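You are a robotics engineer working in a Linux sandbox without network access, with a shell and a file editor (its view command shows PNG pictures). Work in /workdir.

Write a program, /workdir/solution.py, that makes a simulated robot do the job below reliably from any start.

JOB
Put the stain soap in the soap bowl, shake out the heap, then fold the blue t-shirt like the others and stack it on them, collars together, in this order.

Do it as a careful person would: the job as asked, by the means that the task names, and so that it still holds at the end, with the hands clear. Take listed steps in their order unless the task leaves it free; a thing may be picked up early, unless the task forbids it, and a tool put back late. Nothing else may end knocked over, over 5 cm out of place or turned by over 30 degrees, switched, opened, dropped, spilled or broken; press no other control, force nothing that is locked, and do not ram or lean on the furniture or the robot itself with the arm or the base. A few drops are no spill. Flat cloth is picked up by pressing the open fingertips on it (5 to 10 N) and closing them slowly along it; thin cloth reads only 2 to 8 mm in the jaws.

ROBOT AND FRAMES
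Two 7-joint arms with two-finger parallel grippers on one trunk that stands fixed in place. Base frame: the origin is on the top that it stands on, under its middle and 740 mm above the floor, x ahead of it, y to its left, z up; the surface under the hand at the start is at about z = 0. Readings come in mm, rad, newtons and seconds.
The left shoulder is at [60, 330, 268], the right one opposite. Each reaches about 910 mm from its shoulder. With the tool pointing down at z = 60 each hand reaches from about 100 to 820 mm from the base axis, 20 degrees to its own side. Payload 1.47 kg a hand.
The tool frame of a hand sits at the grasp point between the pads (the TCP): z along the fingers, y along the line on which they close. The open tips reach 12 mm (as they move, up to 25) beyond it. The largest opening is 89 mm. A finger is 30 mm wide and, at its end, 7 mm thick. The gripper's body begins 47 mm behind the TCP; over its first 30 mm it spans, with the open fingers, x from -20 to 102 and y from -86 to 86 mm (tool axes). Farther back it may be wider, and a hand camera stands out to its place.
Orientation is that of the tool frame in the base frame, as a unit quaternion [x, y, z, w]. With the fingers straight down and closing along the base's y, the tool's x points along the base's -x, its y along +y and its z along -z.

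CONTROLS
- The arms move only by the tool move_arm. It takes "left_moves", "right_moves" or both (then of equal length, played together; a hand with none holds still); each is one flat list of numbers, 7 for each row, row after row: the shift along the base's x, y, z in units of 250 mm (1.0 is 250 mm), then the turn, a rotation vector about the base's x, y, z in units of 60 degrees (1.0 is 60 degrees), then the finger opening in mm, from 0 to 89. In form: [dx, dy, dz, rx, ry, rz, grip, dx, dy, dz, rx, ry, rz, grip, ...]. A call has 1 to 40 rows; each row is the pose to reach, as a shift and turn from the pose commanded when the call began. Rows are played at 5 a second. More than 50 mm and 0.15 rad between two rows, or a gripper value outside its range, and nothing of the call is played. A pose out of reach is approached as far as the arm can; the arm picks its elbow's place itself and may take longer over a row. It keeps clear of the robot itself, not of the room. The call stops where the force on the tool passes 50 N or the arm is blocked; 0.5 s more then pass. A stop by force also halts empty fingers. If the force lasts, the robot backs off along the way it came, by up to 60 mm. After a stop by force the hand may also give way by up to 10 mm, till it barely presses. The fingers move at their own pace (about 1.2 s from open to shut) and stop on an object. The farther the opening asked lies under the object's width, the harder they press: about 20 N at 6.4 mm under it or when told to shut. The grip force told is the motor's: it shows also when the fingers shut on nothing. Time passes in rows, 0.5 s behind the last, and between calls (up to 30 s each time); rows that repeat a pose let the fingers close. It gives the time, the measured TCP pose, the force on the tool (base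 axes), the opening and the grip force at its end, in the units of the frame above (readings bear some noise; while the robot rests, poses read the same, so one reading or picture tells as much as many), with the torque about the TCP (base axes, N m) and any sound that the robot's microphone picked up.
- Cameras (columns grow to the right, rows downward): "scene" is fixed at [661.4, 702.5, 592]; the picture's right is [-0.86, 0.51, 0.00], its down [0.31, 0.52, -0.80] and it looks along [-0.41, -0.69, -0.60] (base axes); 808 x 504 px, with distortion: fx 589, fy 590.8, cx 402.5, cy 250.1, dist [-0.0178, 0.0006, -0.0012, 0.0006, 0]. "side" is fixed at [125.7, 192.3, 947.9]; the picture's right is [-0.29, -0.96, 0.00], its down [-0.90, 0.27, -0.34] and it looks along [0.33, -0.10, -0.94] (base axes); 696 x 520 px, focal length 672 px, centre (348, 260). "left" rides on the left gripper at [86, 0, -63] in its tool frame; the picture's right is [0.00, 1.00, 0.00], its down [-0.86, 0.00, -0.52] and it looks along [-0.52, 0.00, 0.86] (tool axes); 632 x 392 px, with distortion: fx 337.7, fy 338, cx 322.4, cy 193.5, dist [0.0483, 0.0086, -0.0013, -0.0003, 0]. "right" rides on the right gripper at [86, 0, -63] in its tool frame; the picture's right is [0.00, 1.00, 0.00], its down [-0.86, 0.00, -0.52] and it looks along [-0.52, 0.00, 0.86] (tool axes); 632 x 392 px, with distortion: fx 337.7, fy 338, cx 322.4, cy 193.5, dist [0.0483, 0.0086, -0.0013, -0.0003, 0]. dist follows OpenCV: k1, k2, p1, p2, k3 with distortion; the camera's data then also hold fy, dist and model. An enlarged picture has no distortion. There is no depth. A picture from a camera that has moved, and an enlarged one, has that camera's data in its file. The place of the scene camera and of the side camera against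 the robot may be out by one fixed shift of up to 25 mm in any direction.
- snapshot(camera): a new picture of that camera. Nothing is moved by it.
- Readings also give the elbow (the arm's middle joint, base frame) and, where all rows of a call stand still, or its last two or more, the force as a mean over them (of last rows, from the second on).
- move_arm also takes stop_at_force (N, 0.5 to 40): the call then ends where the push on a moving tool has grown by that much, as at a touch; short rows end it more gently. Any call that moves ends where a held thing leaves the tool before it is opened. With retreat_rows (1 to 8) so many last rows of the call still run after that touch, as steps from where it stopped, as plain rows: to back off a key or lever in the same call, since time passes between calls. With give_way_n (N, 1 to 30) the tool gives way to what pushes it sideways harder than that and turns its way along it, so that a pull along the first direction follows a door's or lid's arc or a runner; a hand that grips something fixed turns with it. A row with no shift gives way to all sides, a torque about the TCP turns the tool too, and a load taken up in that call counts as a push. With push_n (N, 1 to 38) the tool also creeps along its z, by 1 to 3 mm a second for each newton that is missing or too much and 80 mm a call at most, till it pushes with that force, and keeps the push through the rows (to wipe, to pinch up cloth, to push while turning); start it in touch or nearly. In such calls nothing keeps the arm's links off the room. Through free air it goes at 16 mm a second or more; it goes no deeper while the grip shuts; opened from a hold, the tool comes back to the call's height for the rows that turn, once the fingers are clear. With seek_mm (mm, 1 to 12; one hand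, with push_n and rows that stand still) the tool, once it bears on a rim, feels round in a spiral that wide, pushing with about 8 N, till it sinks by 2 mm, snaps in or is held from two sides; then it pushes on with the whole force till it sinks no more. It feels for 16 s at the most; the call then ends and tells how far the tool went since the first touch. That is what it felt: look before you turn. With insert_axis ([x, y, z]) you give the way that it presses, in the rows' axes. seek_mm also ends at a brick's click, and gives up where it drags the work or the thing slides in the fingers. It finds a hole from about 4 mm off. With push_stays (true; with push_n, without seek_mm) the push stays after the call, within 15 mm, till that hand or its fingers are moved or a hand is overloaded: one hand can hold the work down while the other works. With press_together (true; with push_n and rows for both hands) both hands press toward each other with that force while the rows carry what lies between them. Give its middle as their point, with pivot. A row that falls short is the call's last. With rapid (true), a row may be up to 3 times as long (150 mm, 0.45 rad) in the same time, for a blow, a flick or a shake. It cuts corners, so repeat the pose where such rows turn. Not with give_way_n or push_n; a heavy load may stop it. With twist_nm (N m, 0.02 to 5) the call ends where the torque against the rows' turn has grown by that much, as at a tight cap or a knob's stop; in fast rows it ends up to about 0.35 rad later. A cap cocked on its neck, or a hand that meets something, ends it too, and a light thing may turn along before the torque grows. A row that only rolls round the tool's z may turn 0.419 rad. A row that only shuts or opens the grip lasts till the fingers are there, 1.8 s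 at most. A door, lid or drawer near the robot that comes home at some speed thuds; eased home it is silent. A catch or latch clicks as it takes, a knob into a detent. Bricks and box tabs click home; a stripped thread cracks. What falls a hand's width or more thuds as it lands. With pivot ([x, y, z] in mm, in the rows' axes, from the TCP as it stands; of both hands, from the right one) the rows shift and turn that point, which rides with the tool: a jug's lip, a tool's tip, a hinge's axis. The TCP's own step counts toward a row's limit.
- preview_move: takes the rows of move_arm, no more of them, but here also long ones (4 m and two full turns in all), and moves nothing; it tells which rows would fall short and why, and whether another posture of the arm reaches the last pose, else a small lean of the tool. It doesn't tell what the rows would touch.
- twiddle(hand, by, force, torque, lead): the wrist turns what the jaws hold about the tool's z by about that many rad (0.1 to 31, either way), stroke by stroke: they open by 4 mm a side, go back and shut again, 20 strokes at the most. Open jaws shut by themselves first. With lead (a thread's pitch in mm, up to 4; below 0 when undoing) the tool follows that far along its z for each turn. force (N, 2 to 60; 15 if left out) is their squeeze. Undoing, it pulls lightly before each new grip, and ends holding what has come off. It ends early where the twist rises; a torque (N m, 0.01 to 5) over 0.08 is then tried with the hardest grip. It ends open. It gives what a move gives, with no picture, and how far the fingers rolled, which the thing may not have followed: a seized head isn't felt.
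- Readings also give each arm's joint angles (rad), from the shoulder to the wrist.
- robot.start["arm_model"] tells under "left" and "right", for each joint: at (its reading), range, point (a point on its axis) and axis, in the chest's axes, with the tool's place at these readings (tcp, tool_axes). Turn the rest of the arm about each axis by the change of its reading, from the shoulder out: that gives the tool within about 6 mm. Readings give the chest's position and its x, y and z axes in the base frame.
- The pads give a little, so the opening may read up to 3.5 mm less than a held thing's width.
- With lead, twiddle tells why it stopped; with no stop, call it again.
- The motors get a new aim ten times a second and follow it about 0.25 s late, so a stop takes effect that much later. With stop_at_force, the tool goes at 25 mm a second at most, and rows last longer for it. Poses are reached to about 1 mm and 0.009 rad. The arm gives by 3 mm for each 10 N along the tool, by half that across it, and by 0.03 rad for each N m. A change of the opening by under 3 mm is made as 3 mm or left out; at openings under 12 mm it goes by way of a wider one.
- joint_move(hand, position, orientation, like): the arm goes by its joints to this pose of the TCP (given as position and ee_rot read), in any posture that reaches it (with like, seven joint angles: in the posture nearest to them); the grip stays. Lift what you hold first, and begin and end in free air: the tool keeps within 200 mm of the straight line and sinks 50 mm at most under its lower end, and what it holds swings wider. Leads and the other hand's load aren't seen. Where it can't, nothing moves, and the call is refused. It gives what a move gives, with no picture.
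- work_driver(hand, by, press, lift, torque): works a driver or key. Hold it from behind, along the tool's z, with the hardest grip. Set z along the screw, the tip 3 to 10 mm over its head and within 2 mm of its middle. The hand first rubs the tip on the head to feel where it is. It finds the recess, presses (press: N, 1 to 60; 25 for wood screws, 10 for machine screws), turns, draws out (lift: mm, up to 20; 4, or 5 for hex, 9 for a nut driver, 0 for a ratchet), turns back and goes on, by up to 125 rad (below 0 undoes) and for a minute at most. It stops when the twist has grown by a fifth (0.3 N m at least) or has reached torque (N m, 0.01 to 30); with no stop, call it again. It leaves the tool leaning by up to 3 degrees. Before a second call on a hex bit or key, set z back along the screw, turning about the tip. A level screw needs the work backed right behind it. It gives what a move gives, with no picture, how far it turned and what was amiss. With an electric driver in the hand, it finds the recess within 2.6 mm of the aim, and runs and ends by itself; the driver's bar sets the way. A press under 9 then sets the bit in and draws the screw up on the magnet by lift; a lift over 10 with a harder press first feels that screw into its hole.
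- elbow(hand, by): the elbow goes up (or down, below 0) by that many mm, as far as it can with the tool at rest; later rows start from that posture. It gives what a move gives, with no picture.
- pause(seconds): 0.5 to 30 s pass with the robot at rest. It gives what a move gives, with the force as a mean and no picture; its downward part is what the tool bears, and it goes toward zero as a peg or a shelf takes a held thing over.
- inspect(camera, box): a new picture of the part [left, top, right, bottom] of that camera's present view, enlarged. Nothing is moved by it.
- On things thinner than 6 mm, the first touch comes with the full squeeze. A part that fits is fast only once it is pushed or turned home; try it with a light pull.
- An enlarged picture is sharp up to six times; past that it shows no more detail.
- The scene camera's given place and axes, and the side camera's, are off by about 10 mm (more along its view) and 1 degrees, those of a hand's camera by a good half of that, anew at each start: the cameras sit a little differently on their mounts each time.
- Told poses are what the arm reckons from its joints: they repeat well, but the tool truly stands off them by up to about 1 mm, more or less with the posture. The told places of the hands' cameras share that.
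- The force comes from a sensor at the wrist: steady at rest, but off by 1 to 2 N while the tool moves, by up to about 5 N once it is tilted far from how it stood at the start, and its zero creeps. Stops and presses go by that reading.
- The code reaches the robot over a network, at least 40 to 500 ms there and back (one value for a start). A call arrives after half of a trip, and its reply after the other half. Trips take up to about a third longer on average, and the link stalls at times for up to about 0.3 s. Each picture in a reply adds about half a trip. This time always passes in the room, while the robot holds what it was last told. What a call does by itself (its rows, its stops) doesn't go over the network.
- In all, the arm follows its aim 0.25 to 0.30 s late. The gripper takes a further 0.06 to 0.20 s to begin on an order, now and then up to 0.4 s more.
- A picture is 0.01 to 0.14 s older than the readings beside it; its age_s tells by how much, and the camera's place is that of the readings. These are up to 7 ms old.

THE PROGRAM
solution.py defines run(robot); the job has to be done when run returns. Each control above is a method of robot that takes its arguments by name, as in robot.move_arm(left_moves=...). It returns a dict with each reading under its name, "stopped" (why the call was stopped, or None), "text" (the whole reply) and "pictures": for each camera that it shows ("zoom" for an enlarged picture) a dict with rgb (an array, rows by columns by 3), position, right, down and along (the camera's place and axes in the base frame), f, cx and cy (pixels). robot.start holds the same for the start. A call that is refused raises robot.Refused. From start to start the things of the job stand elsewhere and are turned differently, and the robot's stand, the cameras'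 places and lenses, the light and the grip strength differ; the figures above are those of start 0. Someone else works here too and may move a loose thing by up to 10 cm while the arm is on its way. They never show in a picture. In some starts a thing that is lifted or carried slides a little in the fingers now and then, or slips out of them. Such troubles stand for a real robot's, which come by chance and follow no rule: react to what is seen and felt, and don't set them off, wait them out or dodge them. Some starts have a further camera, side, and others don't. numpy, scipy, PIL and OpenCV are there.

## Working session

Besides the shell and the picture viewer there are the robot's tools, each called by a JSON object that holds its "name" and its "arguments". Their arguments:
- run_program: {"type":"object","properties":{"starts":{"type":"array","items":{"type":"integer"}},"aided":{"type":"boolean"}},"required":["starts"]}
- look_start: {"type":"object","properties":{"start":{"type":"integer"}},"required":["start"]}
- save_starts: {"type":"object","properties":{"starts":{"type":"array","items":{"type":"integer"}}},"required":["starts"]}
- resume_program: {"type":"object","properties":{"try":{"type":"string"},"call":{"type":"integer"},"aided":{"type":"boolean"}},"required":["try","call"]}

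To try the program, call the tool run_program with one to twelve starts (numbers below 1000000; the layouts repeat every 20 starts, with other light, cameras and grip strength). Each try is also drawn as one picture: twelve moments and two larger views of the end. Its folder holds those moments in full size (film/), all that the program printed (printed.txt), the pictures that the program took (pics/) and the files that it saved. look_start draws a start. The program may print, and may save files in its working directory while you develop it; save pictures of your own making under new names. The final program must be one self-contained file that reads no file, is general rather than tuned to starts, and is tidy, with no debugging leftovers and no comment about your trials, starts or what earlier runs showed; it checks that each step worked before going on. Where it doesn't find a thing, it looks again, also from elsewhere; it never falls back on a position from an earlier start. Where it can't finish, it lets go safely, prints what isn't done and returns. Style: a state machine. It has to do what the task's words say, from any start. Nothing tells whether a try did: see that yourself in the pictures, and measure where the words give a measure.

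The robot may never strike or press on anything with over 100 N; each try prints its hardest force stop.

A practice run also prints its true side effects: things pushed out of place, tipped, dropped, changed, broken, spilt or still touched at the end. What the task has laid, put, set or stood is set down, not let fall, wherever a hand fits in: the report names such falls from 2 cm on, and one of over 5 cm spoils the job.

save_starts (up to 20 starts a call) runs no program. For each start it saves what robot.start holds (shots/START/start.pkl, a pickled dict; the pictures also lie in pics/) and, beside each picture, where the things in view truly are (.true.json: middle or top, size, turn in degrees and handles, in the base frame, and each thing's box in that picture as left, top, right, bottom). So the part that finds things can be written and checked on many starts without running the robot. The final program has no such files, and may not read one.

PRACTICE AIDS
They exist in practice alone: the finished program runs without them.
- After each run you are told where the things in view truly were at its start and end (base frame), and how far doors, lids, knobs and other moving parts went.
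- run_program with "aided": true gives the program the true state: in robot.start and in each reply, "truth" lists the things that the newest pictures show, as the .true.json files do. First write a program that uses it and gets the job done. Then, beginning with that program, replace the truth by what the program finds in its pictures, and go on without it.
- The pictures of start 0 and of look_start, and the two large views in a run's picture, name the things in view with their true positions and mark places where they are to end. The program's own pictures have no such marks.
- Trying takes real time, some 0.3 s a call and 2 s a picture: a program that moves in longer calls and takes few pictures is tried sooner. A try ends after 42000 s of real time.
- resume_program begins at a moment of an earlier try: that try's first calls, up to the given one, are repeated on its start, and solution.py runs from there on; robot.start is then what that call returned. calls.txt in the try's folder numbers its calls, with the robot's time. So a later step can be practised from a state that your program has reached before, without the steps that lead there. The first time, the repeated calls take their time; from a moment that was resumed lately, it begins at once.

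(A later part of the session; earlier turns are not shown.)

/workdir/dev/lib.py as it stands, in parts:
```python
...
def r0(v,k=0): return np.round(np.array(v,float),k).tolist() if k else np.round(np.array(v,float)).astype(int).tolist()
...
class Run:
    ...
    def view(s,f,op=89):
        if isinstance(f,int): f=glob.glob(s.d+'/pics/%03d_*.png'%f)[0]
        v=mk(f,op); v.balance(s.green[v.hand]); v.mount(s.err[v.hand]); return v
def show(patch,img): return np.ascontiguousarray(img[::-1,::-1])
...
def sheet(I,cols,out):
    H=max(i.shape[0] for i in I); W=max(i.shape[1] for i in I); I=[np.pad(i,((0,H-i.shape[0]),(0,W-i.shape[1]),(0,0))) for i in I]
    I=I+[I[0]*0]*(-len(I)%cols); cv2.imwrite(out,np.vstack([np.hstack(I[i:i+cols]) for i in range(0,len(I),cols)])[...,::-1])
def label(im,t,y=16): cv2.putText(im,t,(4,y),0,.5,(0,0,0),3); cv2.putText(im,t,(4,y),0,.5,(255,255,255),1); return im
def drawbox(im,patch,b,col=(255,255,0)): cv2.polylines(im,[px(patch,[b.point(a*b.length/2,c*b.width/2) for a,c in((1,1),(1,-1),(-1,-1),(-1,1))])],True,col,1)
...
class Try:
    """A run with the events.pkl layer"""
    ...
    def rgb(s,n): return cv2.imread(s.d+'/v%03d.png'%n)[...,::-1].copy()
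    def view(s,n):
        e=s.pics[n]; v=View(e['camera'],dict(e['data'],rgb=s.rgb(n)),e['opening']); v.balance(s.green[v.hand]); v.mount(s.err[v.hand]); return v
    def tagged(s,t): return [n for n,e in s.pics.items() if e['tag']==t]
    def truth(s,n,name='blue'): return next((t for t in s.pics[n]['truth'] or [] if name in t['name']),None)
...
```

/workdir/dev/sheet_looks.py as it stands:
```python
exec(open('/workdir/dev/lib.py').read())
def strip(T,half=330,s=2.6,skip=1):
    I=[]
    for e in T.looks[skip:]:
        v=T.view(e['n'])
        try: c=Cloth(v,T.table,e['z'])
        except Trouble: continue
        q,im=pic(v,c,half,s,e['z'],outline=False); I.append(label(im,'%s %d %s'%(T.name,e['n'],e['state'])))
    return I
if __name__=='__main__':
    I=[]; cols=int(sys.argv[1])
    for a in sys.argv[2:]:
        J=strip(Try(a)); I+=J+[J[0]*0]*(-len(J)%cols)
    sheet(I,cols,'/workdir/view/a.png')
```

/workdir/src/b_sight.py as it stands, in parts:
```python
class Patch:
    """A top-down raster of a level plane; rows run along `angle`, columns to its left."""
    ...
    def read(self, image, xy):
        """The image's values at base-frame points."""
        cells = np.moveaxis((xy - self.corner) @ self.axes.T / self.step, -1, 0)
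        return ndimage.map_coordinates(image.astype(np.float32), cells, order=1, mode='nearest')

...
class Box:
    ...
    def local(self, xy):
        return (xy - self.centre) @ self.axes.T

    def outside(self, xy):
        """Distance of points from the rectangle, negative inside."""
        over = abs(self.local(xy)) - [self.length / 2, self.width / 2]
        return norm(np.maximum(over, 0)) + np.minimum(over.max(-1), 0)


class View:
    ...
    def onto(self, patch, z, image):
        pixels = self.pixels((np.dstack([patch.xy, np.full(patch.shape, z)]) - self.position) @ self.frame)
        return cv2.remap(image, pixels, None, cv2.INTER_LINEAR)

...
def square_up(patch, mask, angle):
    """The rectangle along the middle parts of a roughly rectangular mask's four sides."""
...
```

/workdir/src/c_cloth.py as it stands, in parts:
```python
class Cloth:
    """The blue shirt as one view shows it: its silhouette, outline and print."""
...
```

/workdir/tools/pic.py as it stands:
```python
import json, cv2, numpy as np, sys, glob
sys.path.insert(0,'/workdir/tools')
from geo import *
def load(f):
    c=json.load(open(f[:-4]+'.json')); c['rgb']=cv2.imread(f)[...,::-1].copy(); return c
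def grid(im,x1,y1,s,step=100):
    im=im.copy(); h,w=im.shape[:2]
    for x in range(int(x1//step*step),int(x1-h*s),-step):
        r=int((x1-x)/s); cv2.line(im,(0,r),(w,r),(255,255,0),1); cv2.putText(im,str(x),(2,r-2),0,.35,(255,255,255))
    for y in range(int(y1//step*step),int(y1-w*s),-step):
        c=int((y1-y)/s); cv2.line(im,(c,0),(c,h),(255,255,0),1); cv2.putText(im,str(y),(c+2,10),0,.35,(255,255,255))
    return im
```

View /workdir/view/a.png

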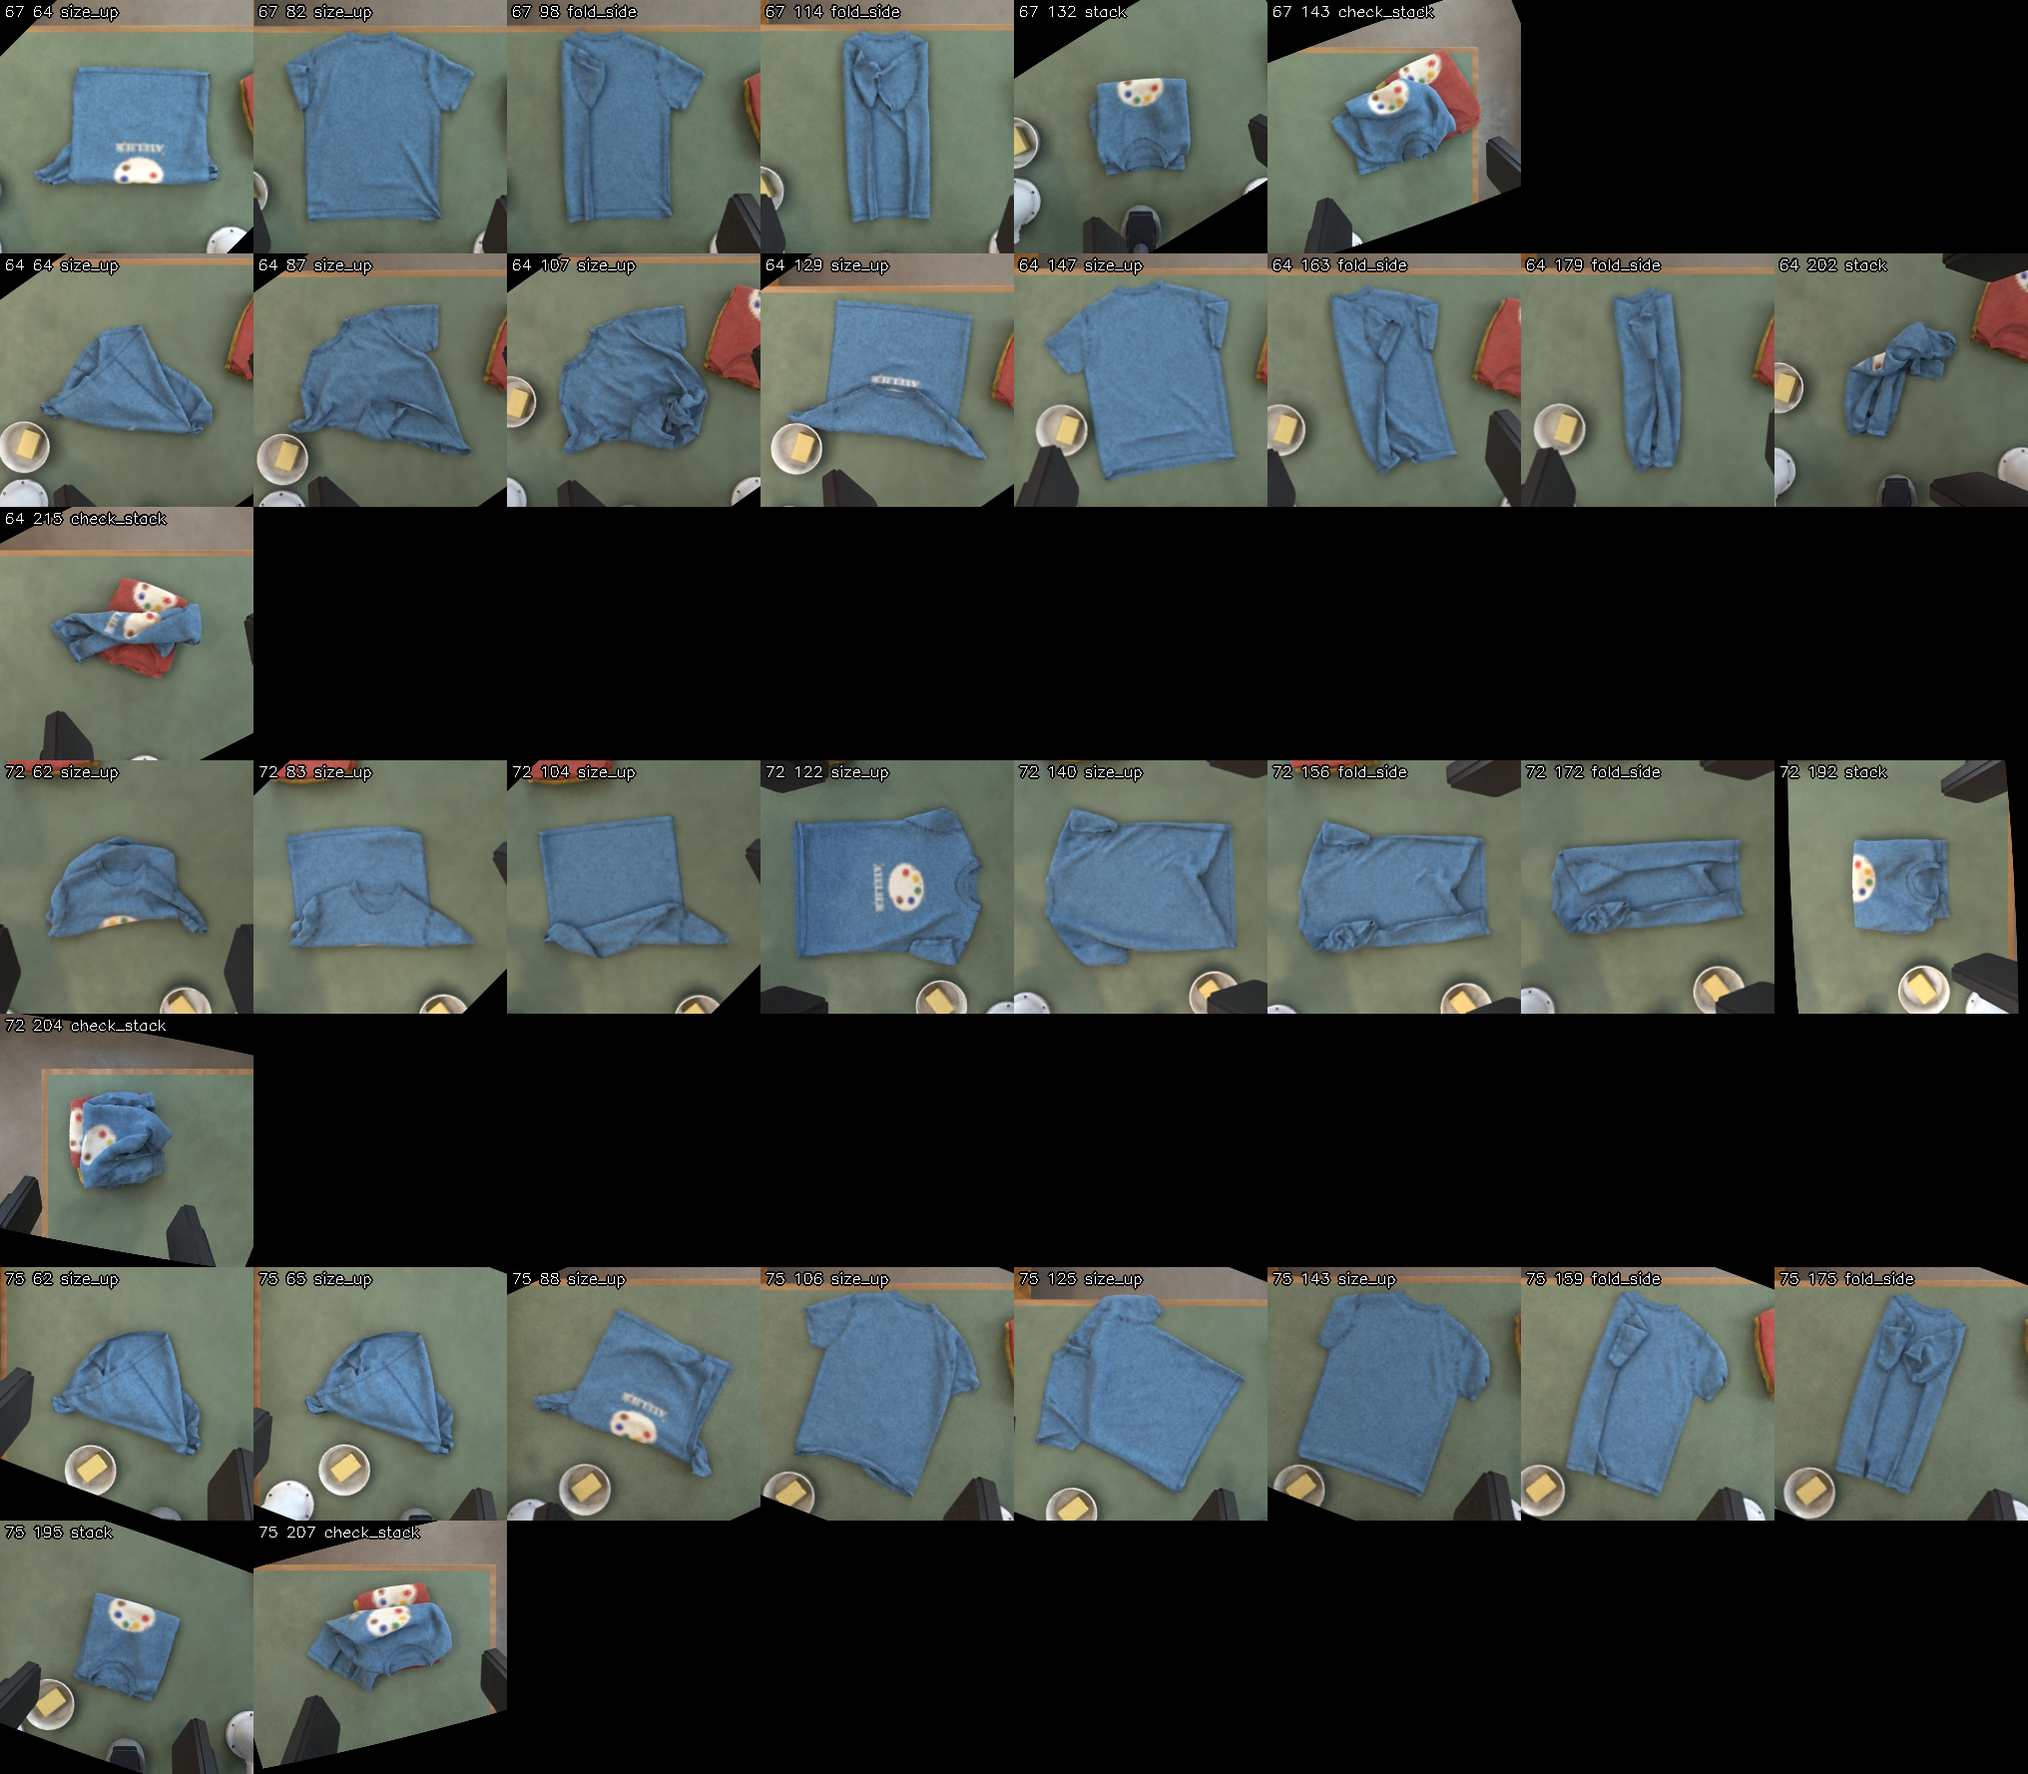

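```bash
cd /workdir; python dev/sheet_looks.py 7 61 62 73
```

```text
(no output)
```

View /workdir/view/a.png

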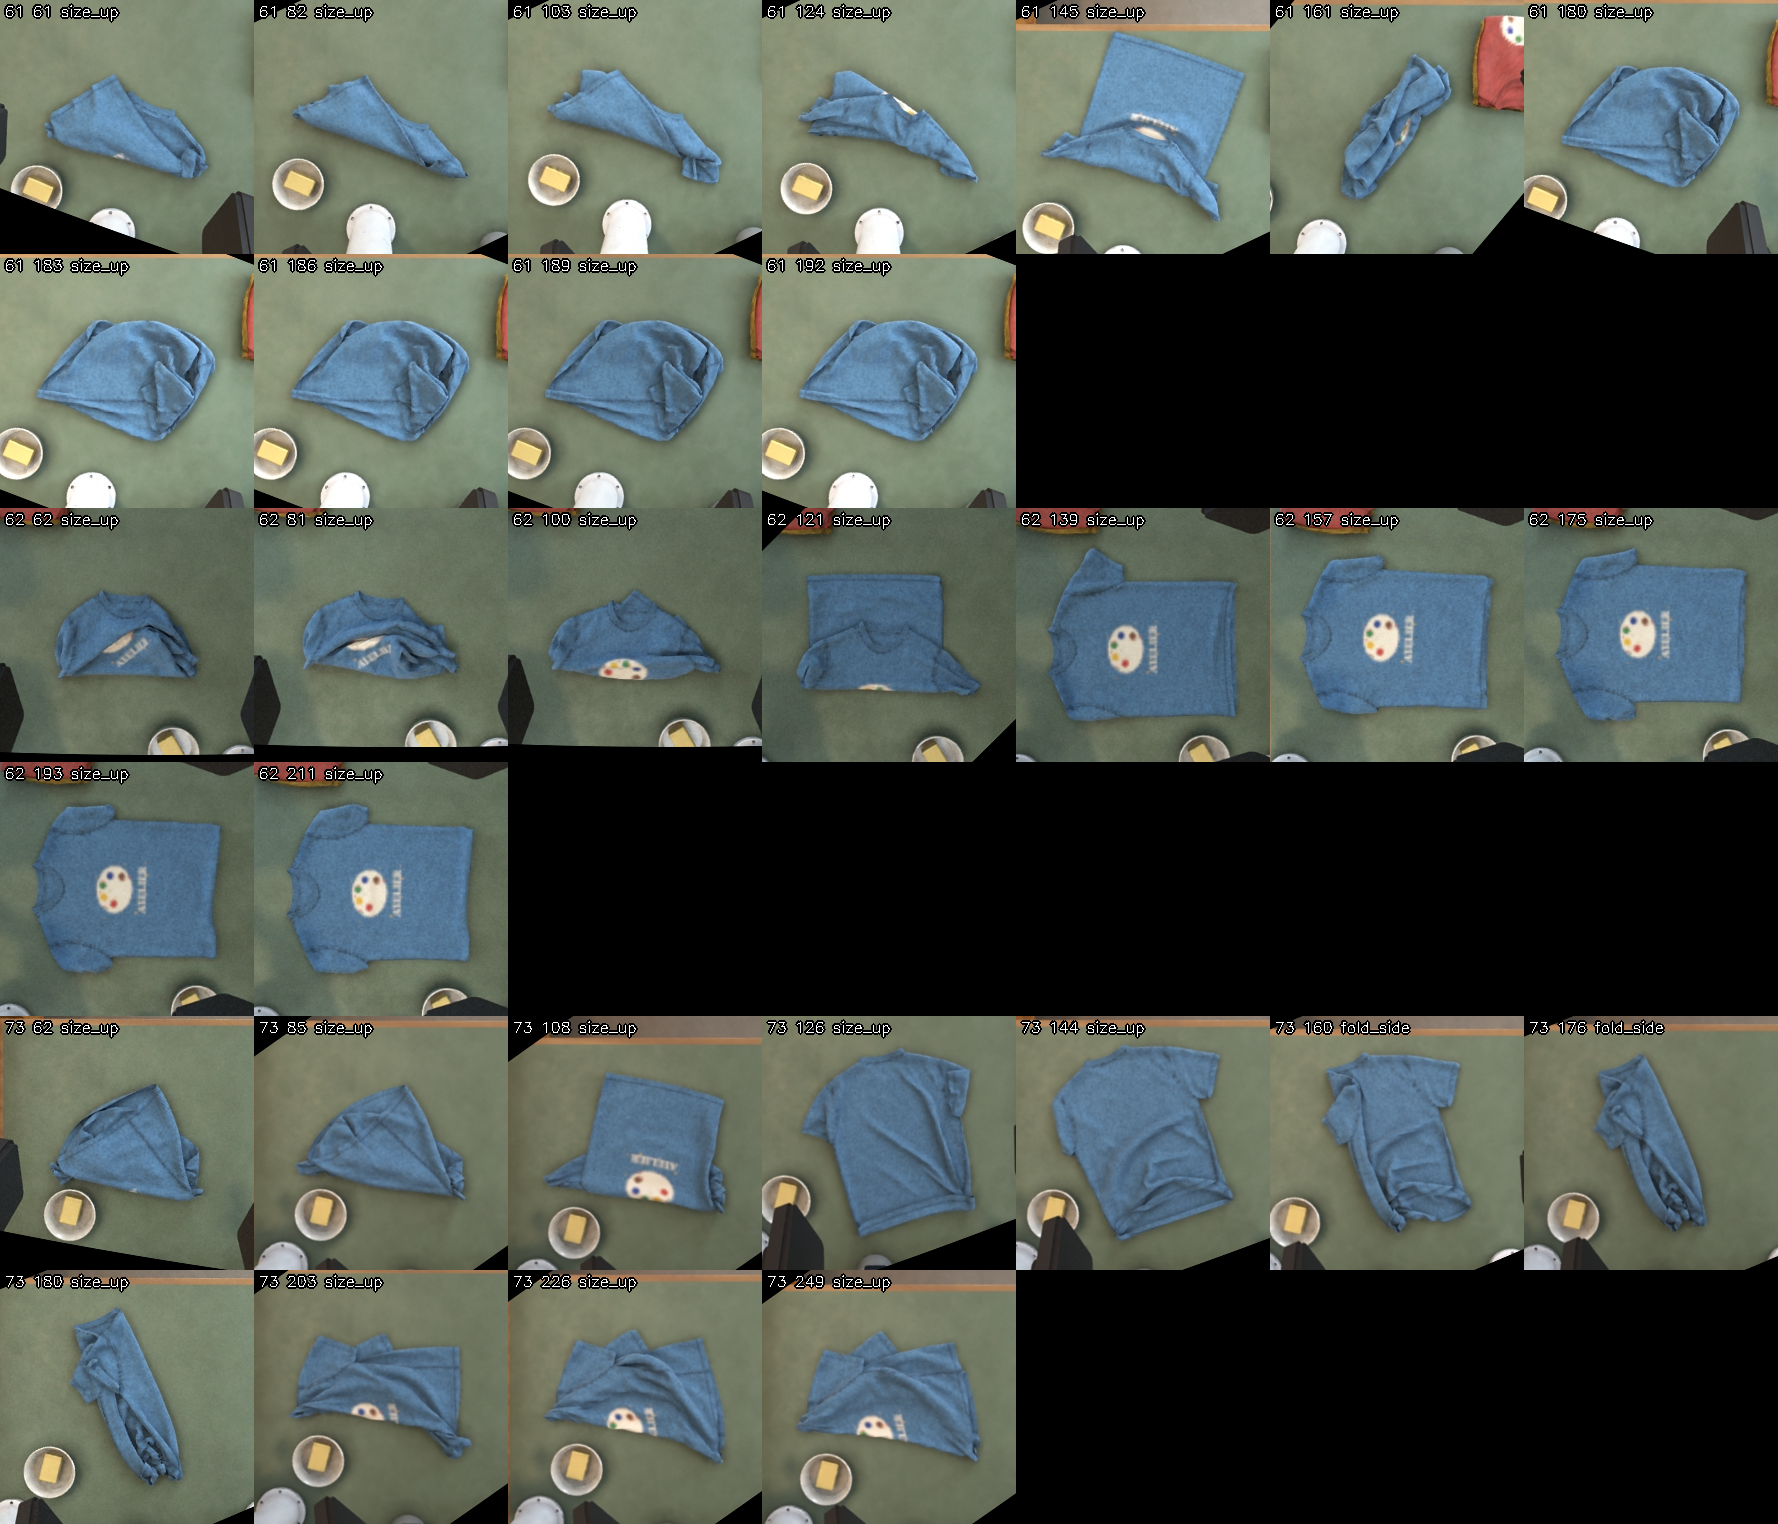

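```bash
cd /workdir; for s in 60 63 67 69 72 75 76 78; do echo == $s; sed -n '/STATE stack/,/STATE check_stack/p' runs/011_start$s/log.txt | grep -E "take|move_arm" | sed 's/| q.*//' | tail -5| cut -c1-200; done; python - <<'E'
exec(open('/workdir/dev/lib.py').read())
I=[]
for s in (60,63,67,69,75,76,78,72):
    T=Try(str(s)); ns=[n for n in T.tagged('held') if T.pics[n]['state']=='stack']
    for n in ns:
        im=T.rgb(n); I.append(label(cv2.resize(im,(505,315)),'%d %d'%(s,n)))
sheet(I,4,'/workdir/view/a.png')
E
```

```text
== 60
  156 move_arm t 333.0 real 4 1  R [326, -389, 404] 64.7 [0.0, -0.5, -0.2]   
  158 move_arm t 337.2 real 16 3  R [297, 7, 46] 64.7 [-0.3, -0.3, 0.5]   
  159 move_arm t 342.2 real 284 9 {'push_n': 7} R [298, 9, 37] 11.9 [-0.4, 2.0, 8.1]   
  160 move_arm t 346.5 real 202 18  R [475, -313, 80] 11.3 [2.3, 4.9, 9.6]   
  163 move_arm t 352.1 real 178 7  R [464, -360, 183] 36.0 [-0.4, 0.2, 0.0]   
== 63
  133 move_arm t 291.4 real 6 1  R [258, -94, 422] 49.6 [0.0, 0.6, -0.4]   
  135 move_arm t 294.7 real 14 3  R [304, -179, 46] 49.6 [-0.2, -0.3, -0.3]   
  136 move_arm t 298.3 real 251 9 {'push_n': 7} R [307, -178, 36] 6.0 [0.5, 1.9, 6.9]   
  137 move_arm t 303.0 real 341 19  R [528, -591, 78] 5.2 [-0.3, 3.4, 6.3]   
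  140 move_arm t 308.0 real 245 7  R [530, -635, 184] 29.6 [-0.4, 0.5, -0.2]   
== 67
  133 move_arm t 326.6 real 8 1  R [227, -28, 422] 65.3 [-0.7, 0.3, -1.0]   
  135 move_arm t 329.9 real 20 3  R [268, -100, 46] 65.3 [0.0, -0.3, -0.3]   
  136 move_arm t 334.4 real 207 9 {'push_n': 7} R [269, -97, 34] 7.5 [0.1, 2.0, 6.3]   
  137 move_arm t 338.8 real 225 17  R [455, -551, 76] 7.3 [-1.0, 3.6, 6.2]   
  140 move_arm t 344.1 real 166 7  R [469, -593, 184] 32.5 [0.4, 0.3, 0.2]   
== 69
  135 move_arm t 314.4 real 8 1  R [219, -68, 422] 64.8 [-0.3, -0.2, 0.9]   
  137 move_arm t 319.3 real 17 3  R [313, -57, 46] 64.8 [0.1, -0.4, -0.4]   
  138 move_arm t 324.3 real 228 9 {'push_n': 7} R [313, -56, 32] 7.9 [-1.5, 0.2, 7.1]   
  139 move_arm t 330.3 real 343 26  R [545, -465, 75] 6.7 [-2.8, -0.3, 4.1]   
  142 move_arm t 335.0 real 155 7  R [586, -480, 184] 31.9 [-0.3, -0.2, 0.0]   
== 72
  194 move_arm t 477.1 real 3 1  L [326, 389, 404] 64.8 [-0.2, 0.1, 0.5]   
  196 move_arm t 482.8 real 21 3  L [484, -90, 46] 64.8 [0.0, 0.1, 0.5]   
  197 move_arm t 487.3 real 98 9 {'push_n': 7} L [484, -92, 34] 9.6 [-1.5, -0.7, 7.4]   
  198 move_arm t 493.4 real 210 26  L [890, 204, 77] 8.4 [-2.7, -1.6, 3.3]   
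  201 move_arm t 498.4 real 171 7  L [935, 210, 169] 33.2 [-0.5, -1.7, 0.7]   
== 75
  197 move_arm t 431.9 real 4 1  R [326, -389, 404] 50.0 [-0.1, -0.4, 0.3]   
  199 move_arm t 435.4 real 10 3  R [265, -94, 46] 50.0 [0.3, -0.5, 0.5]   
  200 move_arm t 439.2 real 112 9 {'push_n': 7} R [267, -92, 33] 4.7 [1.0, 1.2, 6.5]   
  201 move_arm t 445.1 real 188 25  R [528, -556, 75] 4.7 [-0.4, 1.4, 1.9]   
  204 move_arm t 448.9 real 92 7  R [539, -599, 183] 29.9 [-0.1, -0.5, 0.1]   
== 76
  135 move_arm t 279.2 real 4 1  R [326, -390, 403] 50.0 [-0.3, 0.4, 0.3]   
  137 move_arm t 282.8 real 13 3  R [350, 97, 46] 50.0 [-0.3, 0.7, 0.4]   
  138 move_arm t 286.8 real 200 9 {'push_n': 7} R [352, 99, 30] 5.6 [-1.7, 0.8, 5.9]   
  139 move_arm t 291.9 real 386 23  R [587, -229, 74] 5.2 [-1.7, 0.0, 2.5]   
  142 move_arm t 295.1 real 177 7  R [629, -245, 184] 30.4 [-0.7, 0.3, 0.5]   
== 78
  135 move_arm t 289.3 real 5 1  R [326, -389, 404] 49.6 [-0.4, 0.5, 0.1]   
  137 move_arm t 293.0 real 18 3  R [308, -34, 46] 49.6 [-0.6, 0.4, 0.4]   
  138 move_arm t 296.3 real 173 9 {'push_n': 7} R [310, -32, 34] 6.4 [-1.1, 1.2, 6.7]   
  139 move_arm t 300.2 real 306 16  R [485, -308, 76] 6.4 [-2.9, 4.5, 6.5]   
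  142 move_arm t 304.5 real 262 7  R [506, -349, 184] 31.6 [-0.7, 0.5, 0.0]   
```

View /workdir/view/a.png

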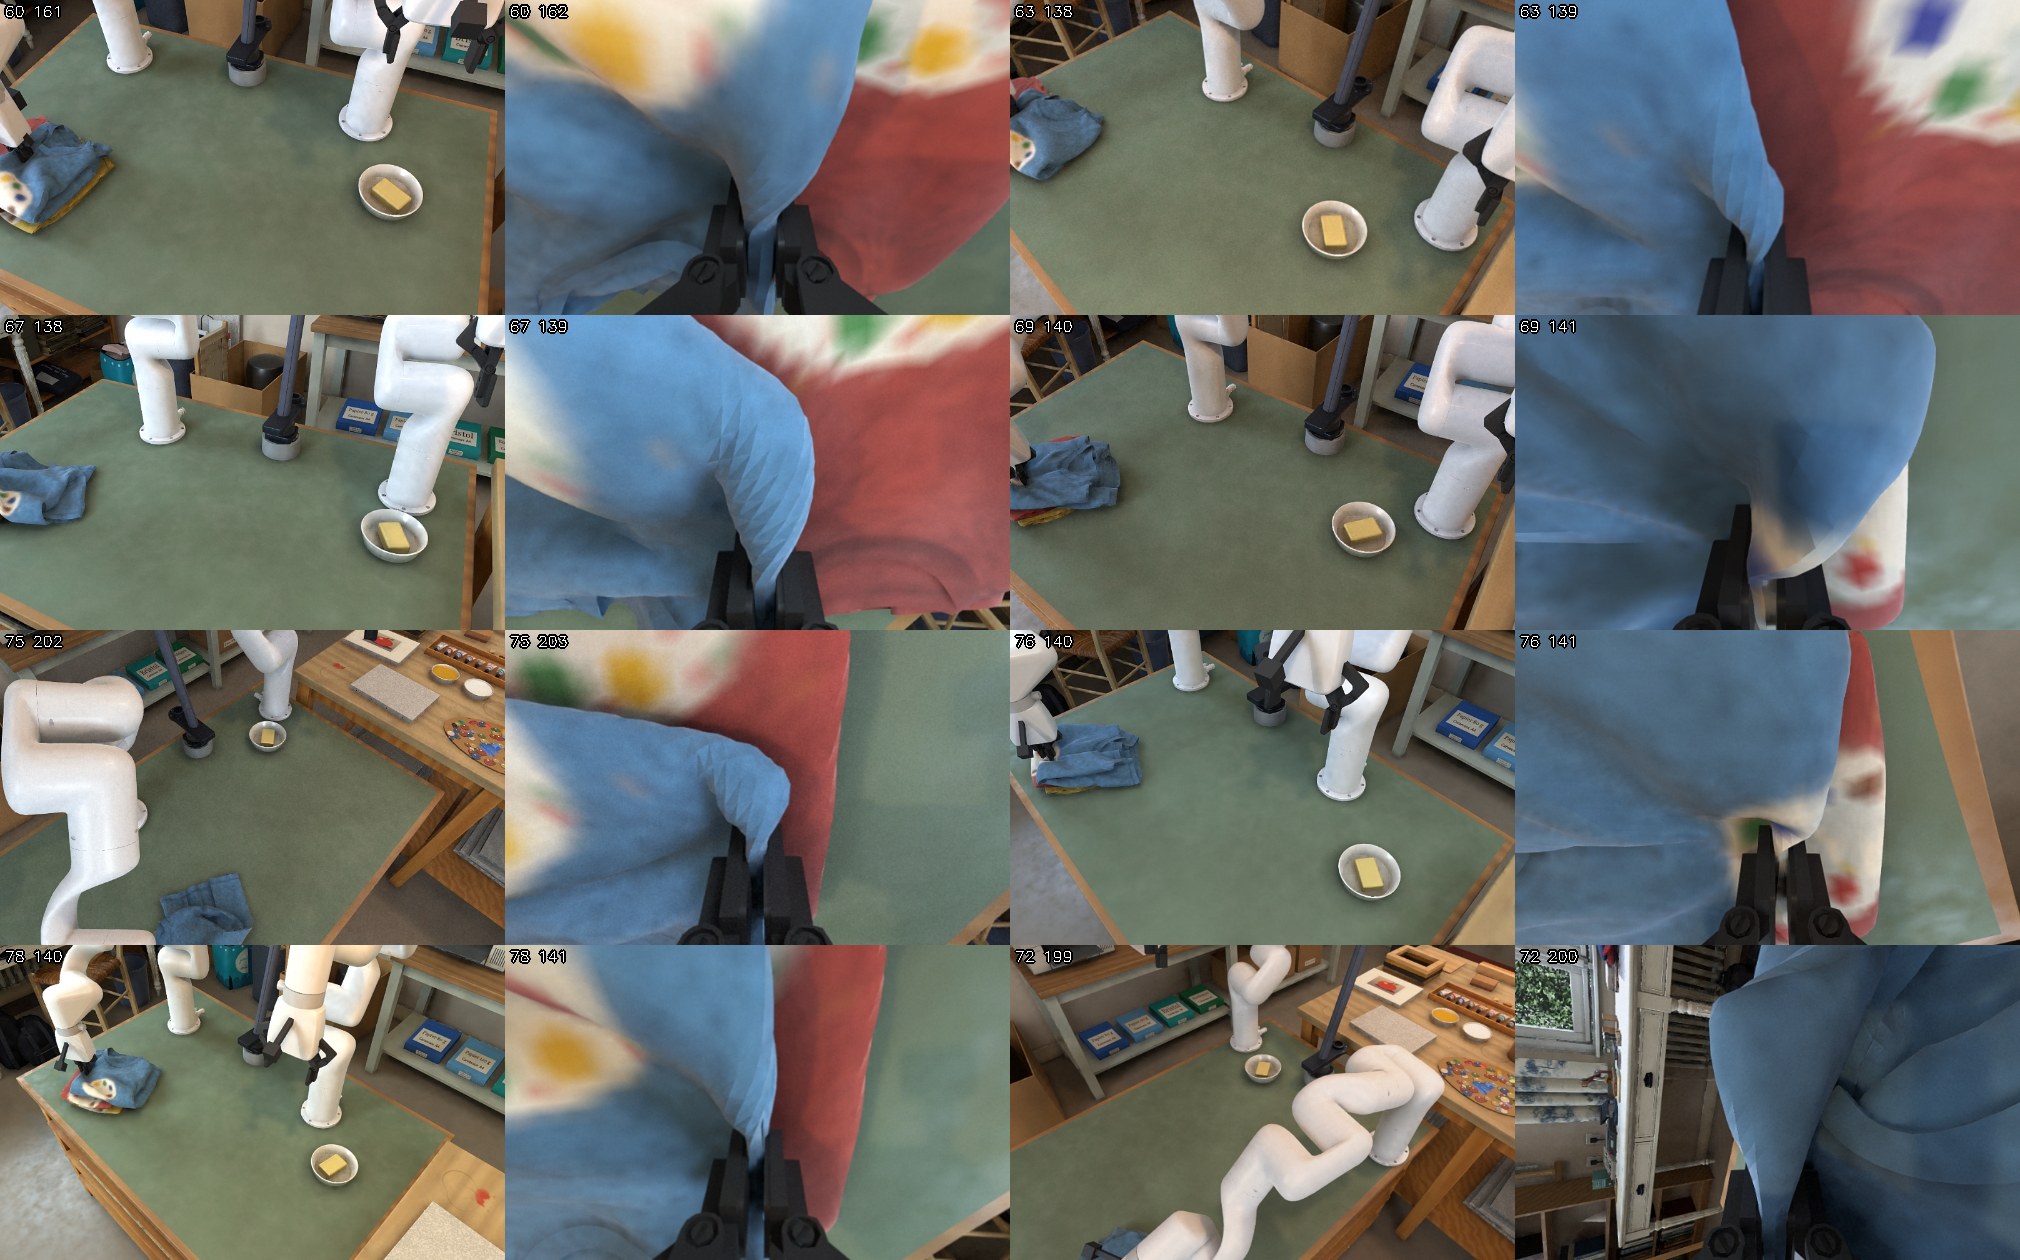

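```bash
cd /workdir; cat > dev/packs.py <<'E'
exec(open('/workdir/dev/lib.py').read())
I=[]
for a in sys.argv[1:]:
    T=Try(a); e=[e for e in T.looks if e['state']=='stack']
    if not e: continue
    e=e[0]; v=T.view(e['n']); c=Cloth(v,T.table,12); b=square_up(c.patch,c.mask,e['frame'][2])
    q=Patch(b.centre,(160,150),.7,b.angle); im=show(q,v.onto(q,12,v.rgb)); drawbox(im,q,b); t=T.truth(e['n'])
    print(a,r0([b.length,b.width]),'out',r0(b.outside(c.outline).max()),'corners',r0(b.local(np.array(t['own_corners'])[:,:2])),'neck',r0(b.local(np.array(t['neck'][:2]))),'top',t['top_z'],'size',t.get('size'))
    I.append(label(im,'%s %dx%d'%(a,b.length,b.width)))
n=[n for n,e in T.pics.items() if e['state']=='stack'][0]; v=T.view(n); q=Patch(T.pile.centre,(160,150),.7,T.pile.angle); im=show(q,v.onto(q,35,v.rgb)); drawbox(im,q,T.pile); I.append(label(im,'pile %dx%d'%(T.pile.length,T.pile.width)))
print(T.truth(n,'red'),T.truth(n,'yellow'))
sheet(I,5,'/workdir/view/a.png')
E
python dev/packs.py 60 63 67 69 72 75 76 78
```

```text
60 [234, 168] out 13 corners [[-126, -55], [-121, 19], [5, -3], [64, -59]] neck [-93, 7] top 50.0 size None
63 [237, 225] out 4 corners [[-117, -44], [-101, -6], [26, 38], [52, -37]] neck [-108, 3] top 42.0 size None
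67 [236, 249] out 10 corners [[-111, -41], [-114, 42], [36, 115], [29, -98]] neck [-104, 2] top 42.0 size None
69 [224, 204] out 15 corners [[-75, -3], [-108, 45], [3, -26], [26, -79]] neck [-63, 0] top 53.0 size None
72 [246, 240] out 7 corners [[-114, -81], [-111, 23], [36, 101], [15, -54]] neck [-98, -1] top 46.0 size None
75 [234, 226] out 5 corners [[-119, -49], [-121, 40], [52, 91], [26, -64]] neck [-111, 10] top 35.0 size None
76 [236, 225] out 6 corners [[-108, -30], [-116, 58], [56, 67], [33, -28]] neck [-94, 7] top 43.0 size None
78 [236, 222] out 4 corners [[-104, -32], [-94, 41], [-6, 40], [-10, -46]] neck [-112, 7] top 41.0 size None
{'name': 'folded red t-shirt', 'centre': [448.0, -241.0, 31.0], 'size': [215.0, 244.0, 21.0], 'yaw': 119.0, 'tilt': 0, 'foot_top_z': [21.0, 41.0]} {'name': 'folded yellow t-shirt', 'centre': [440.0, -241.0, 10.0], 'size': [215.0, 244.0, 21.0], 'yaw': 118.0, 'tilt': 0, 'foot_top_z': [-2.0, 22.0]}
```

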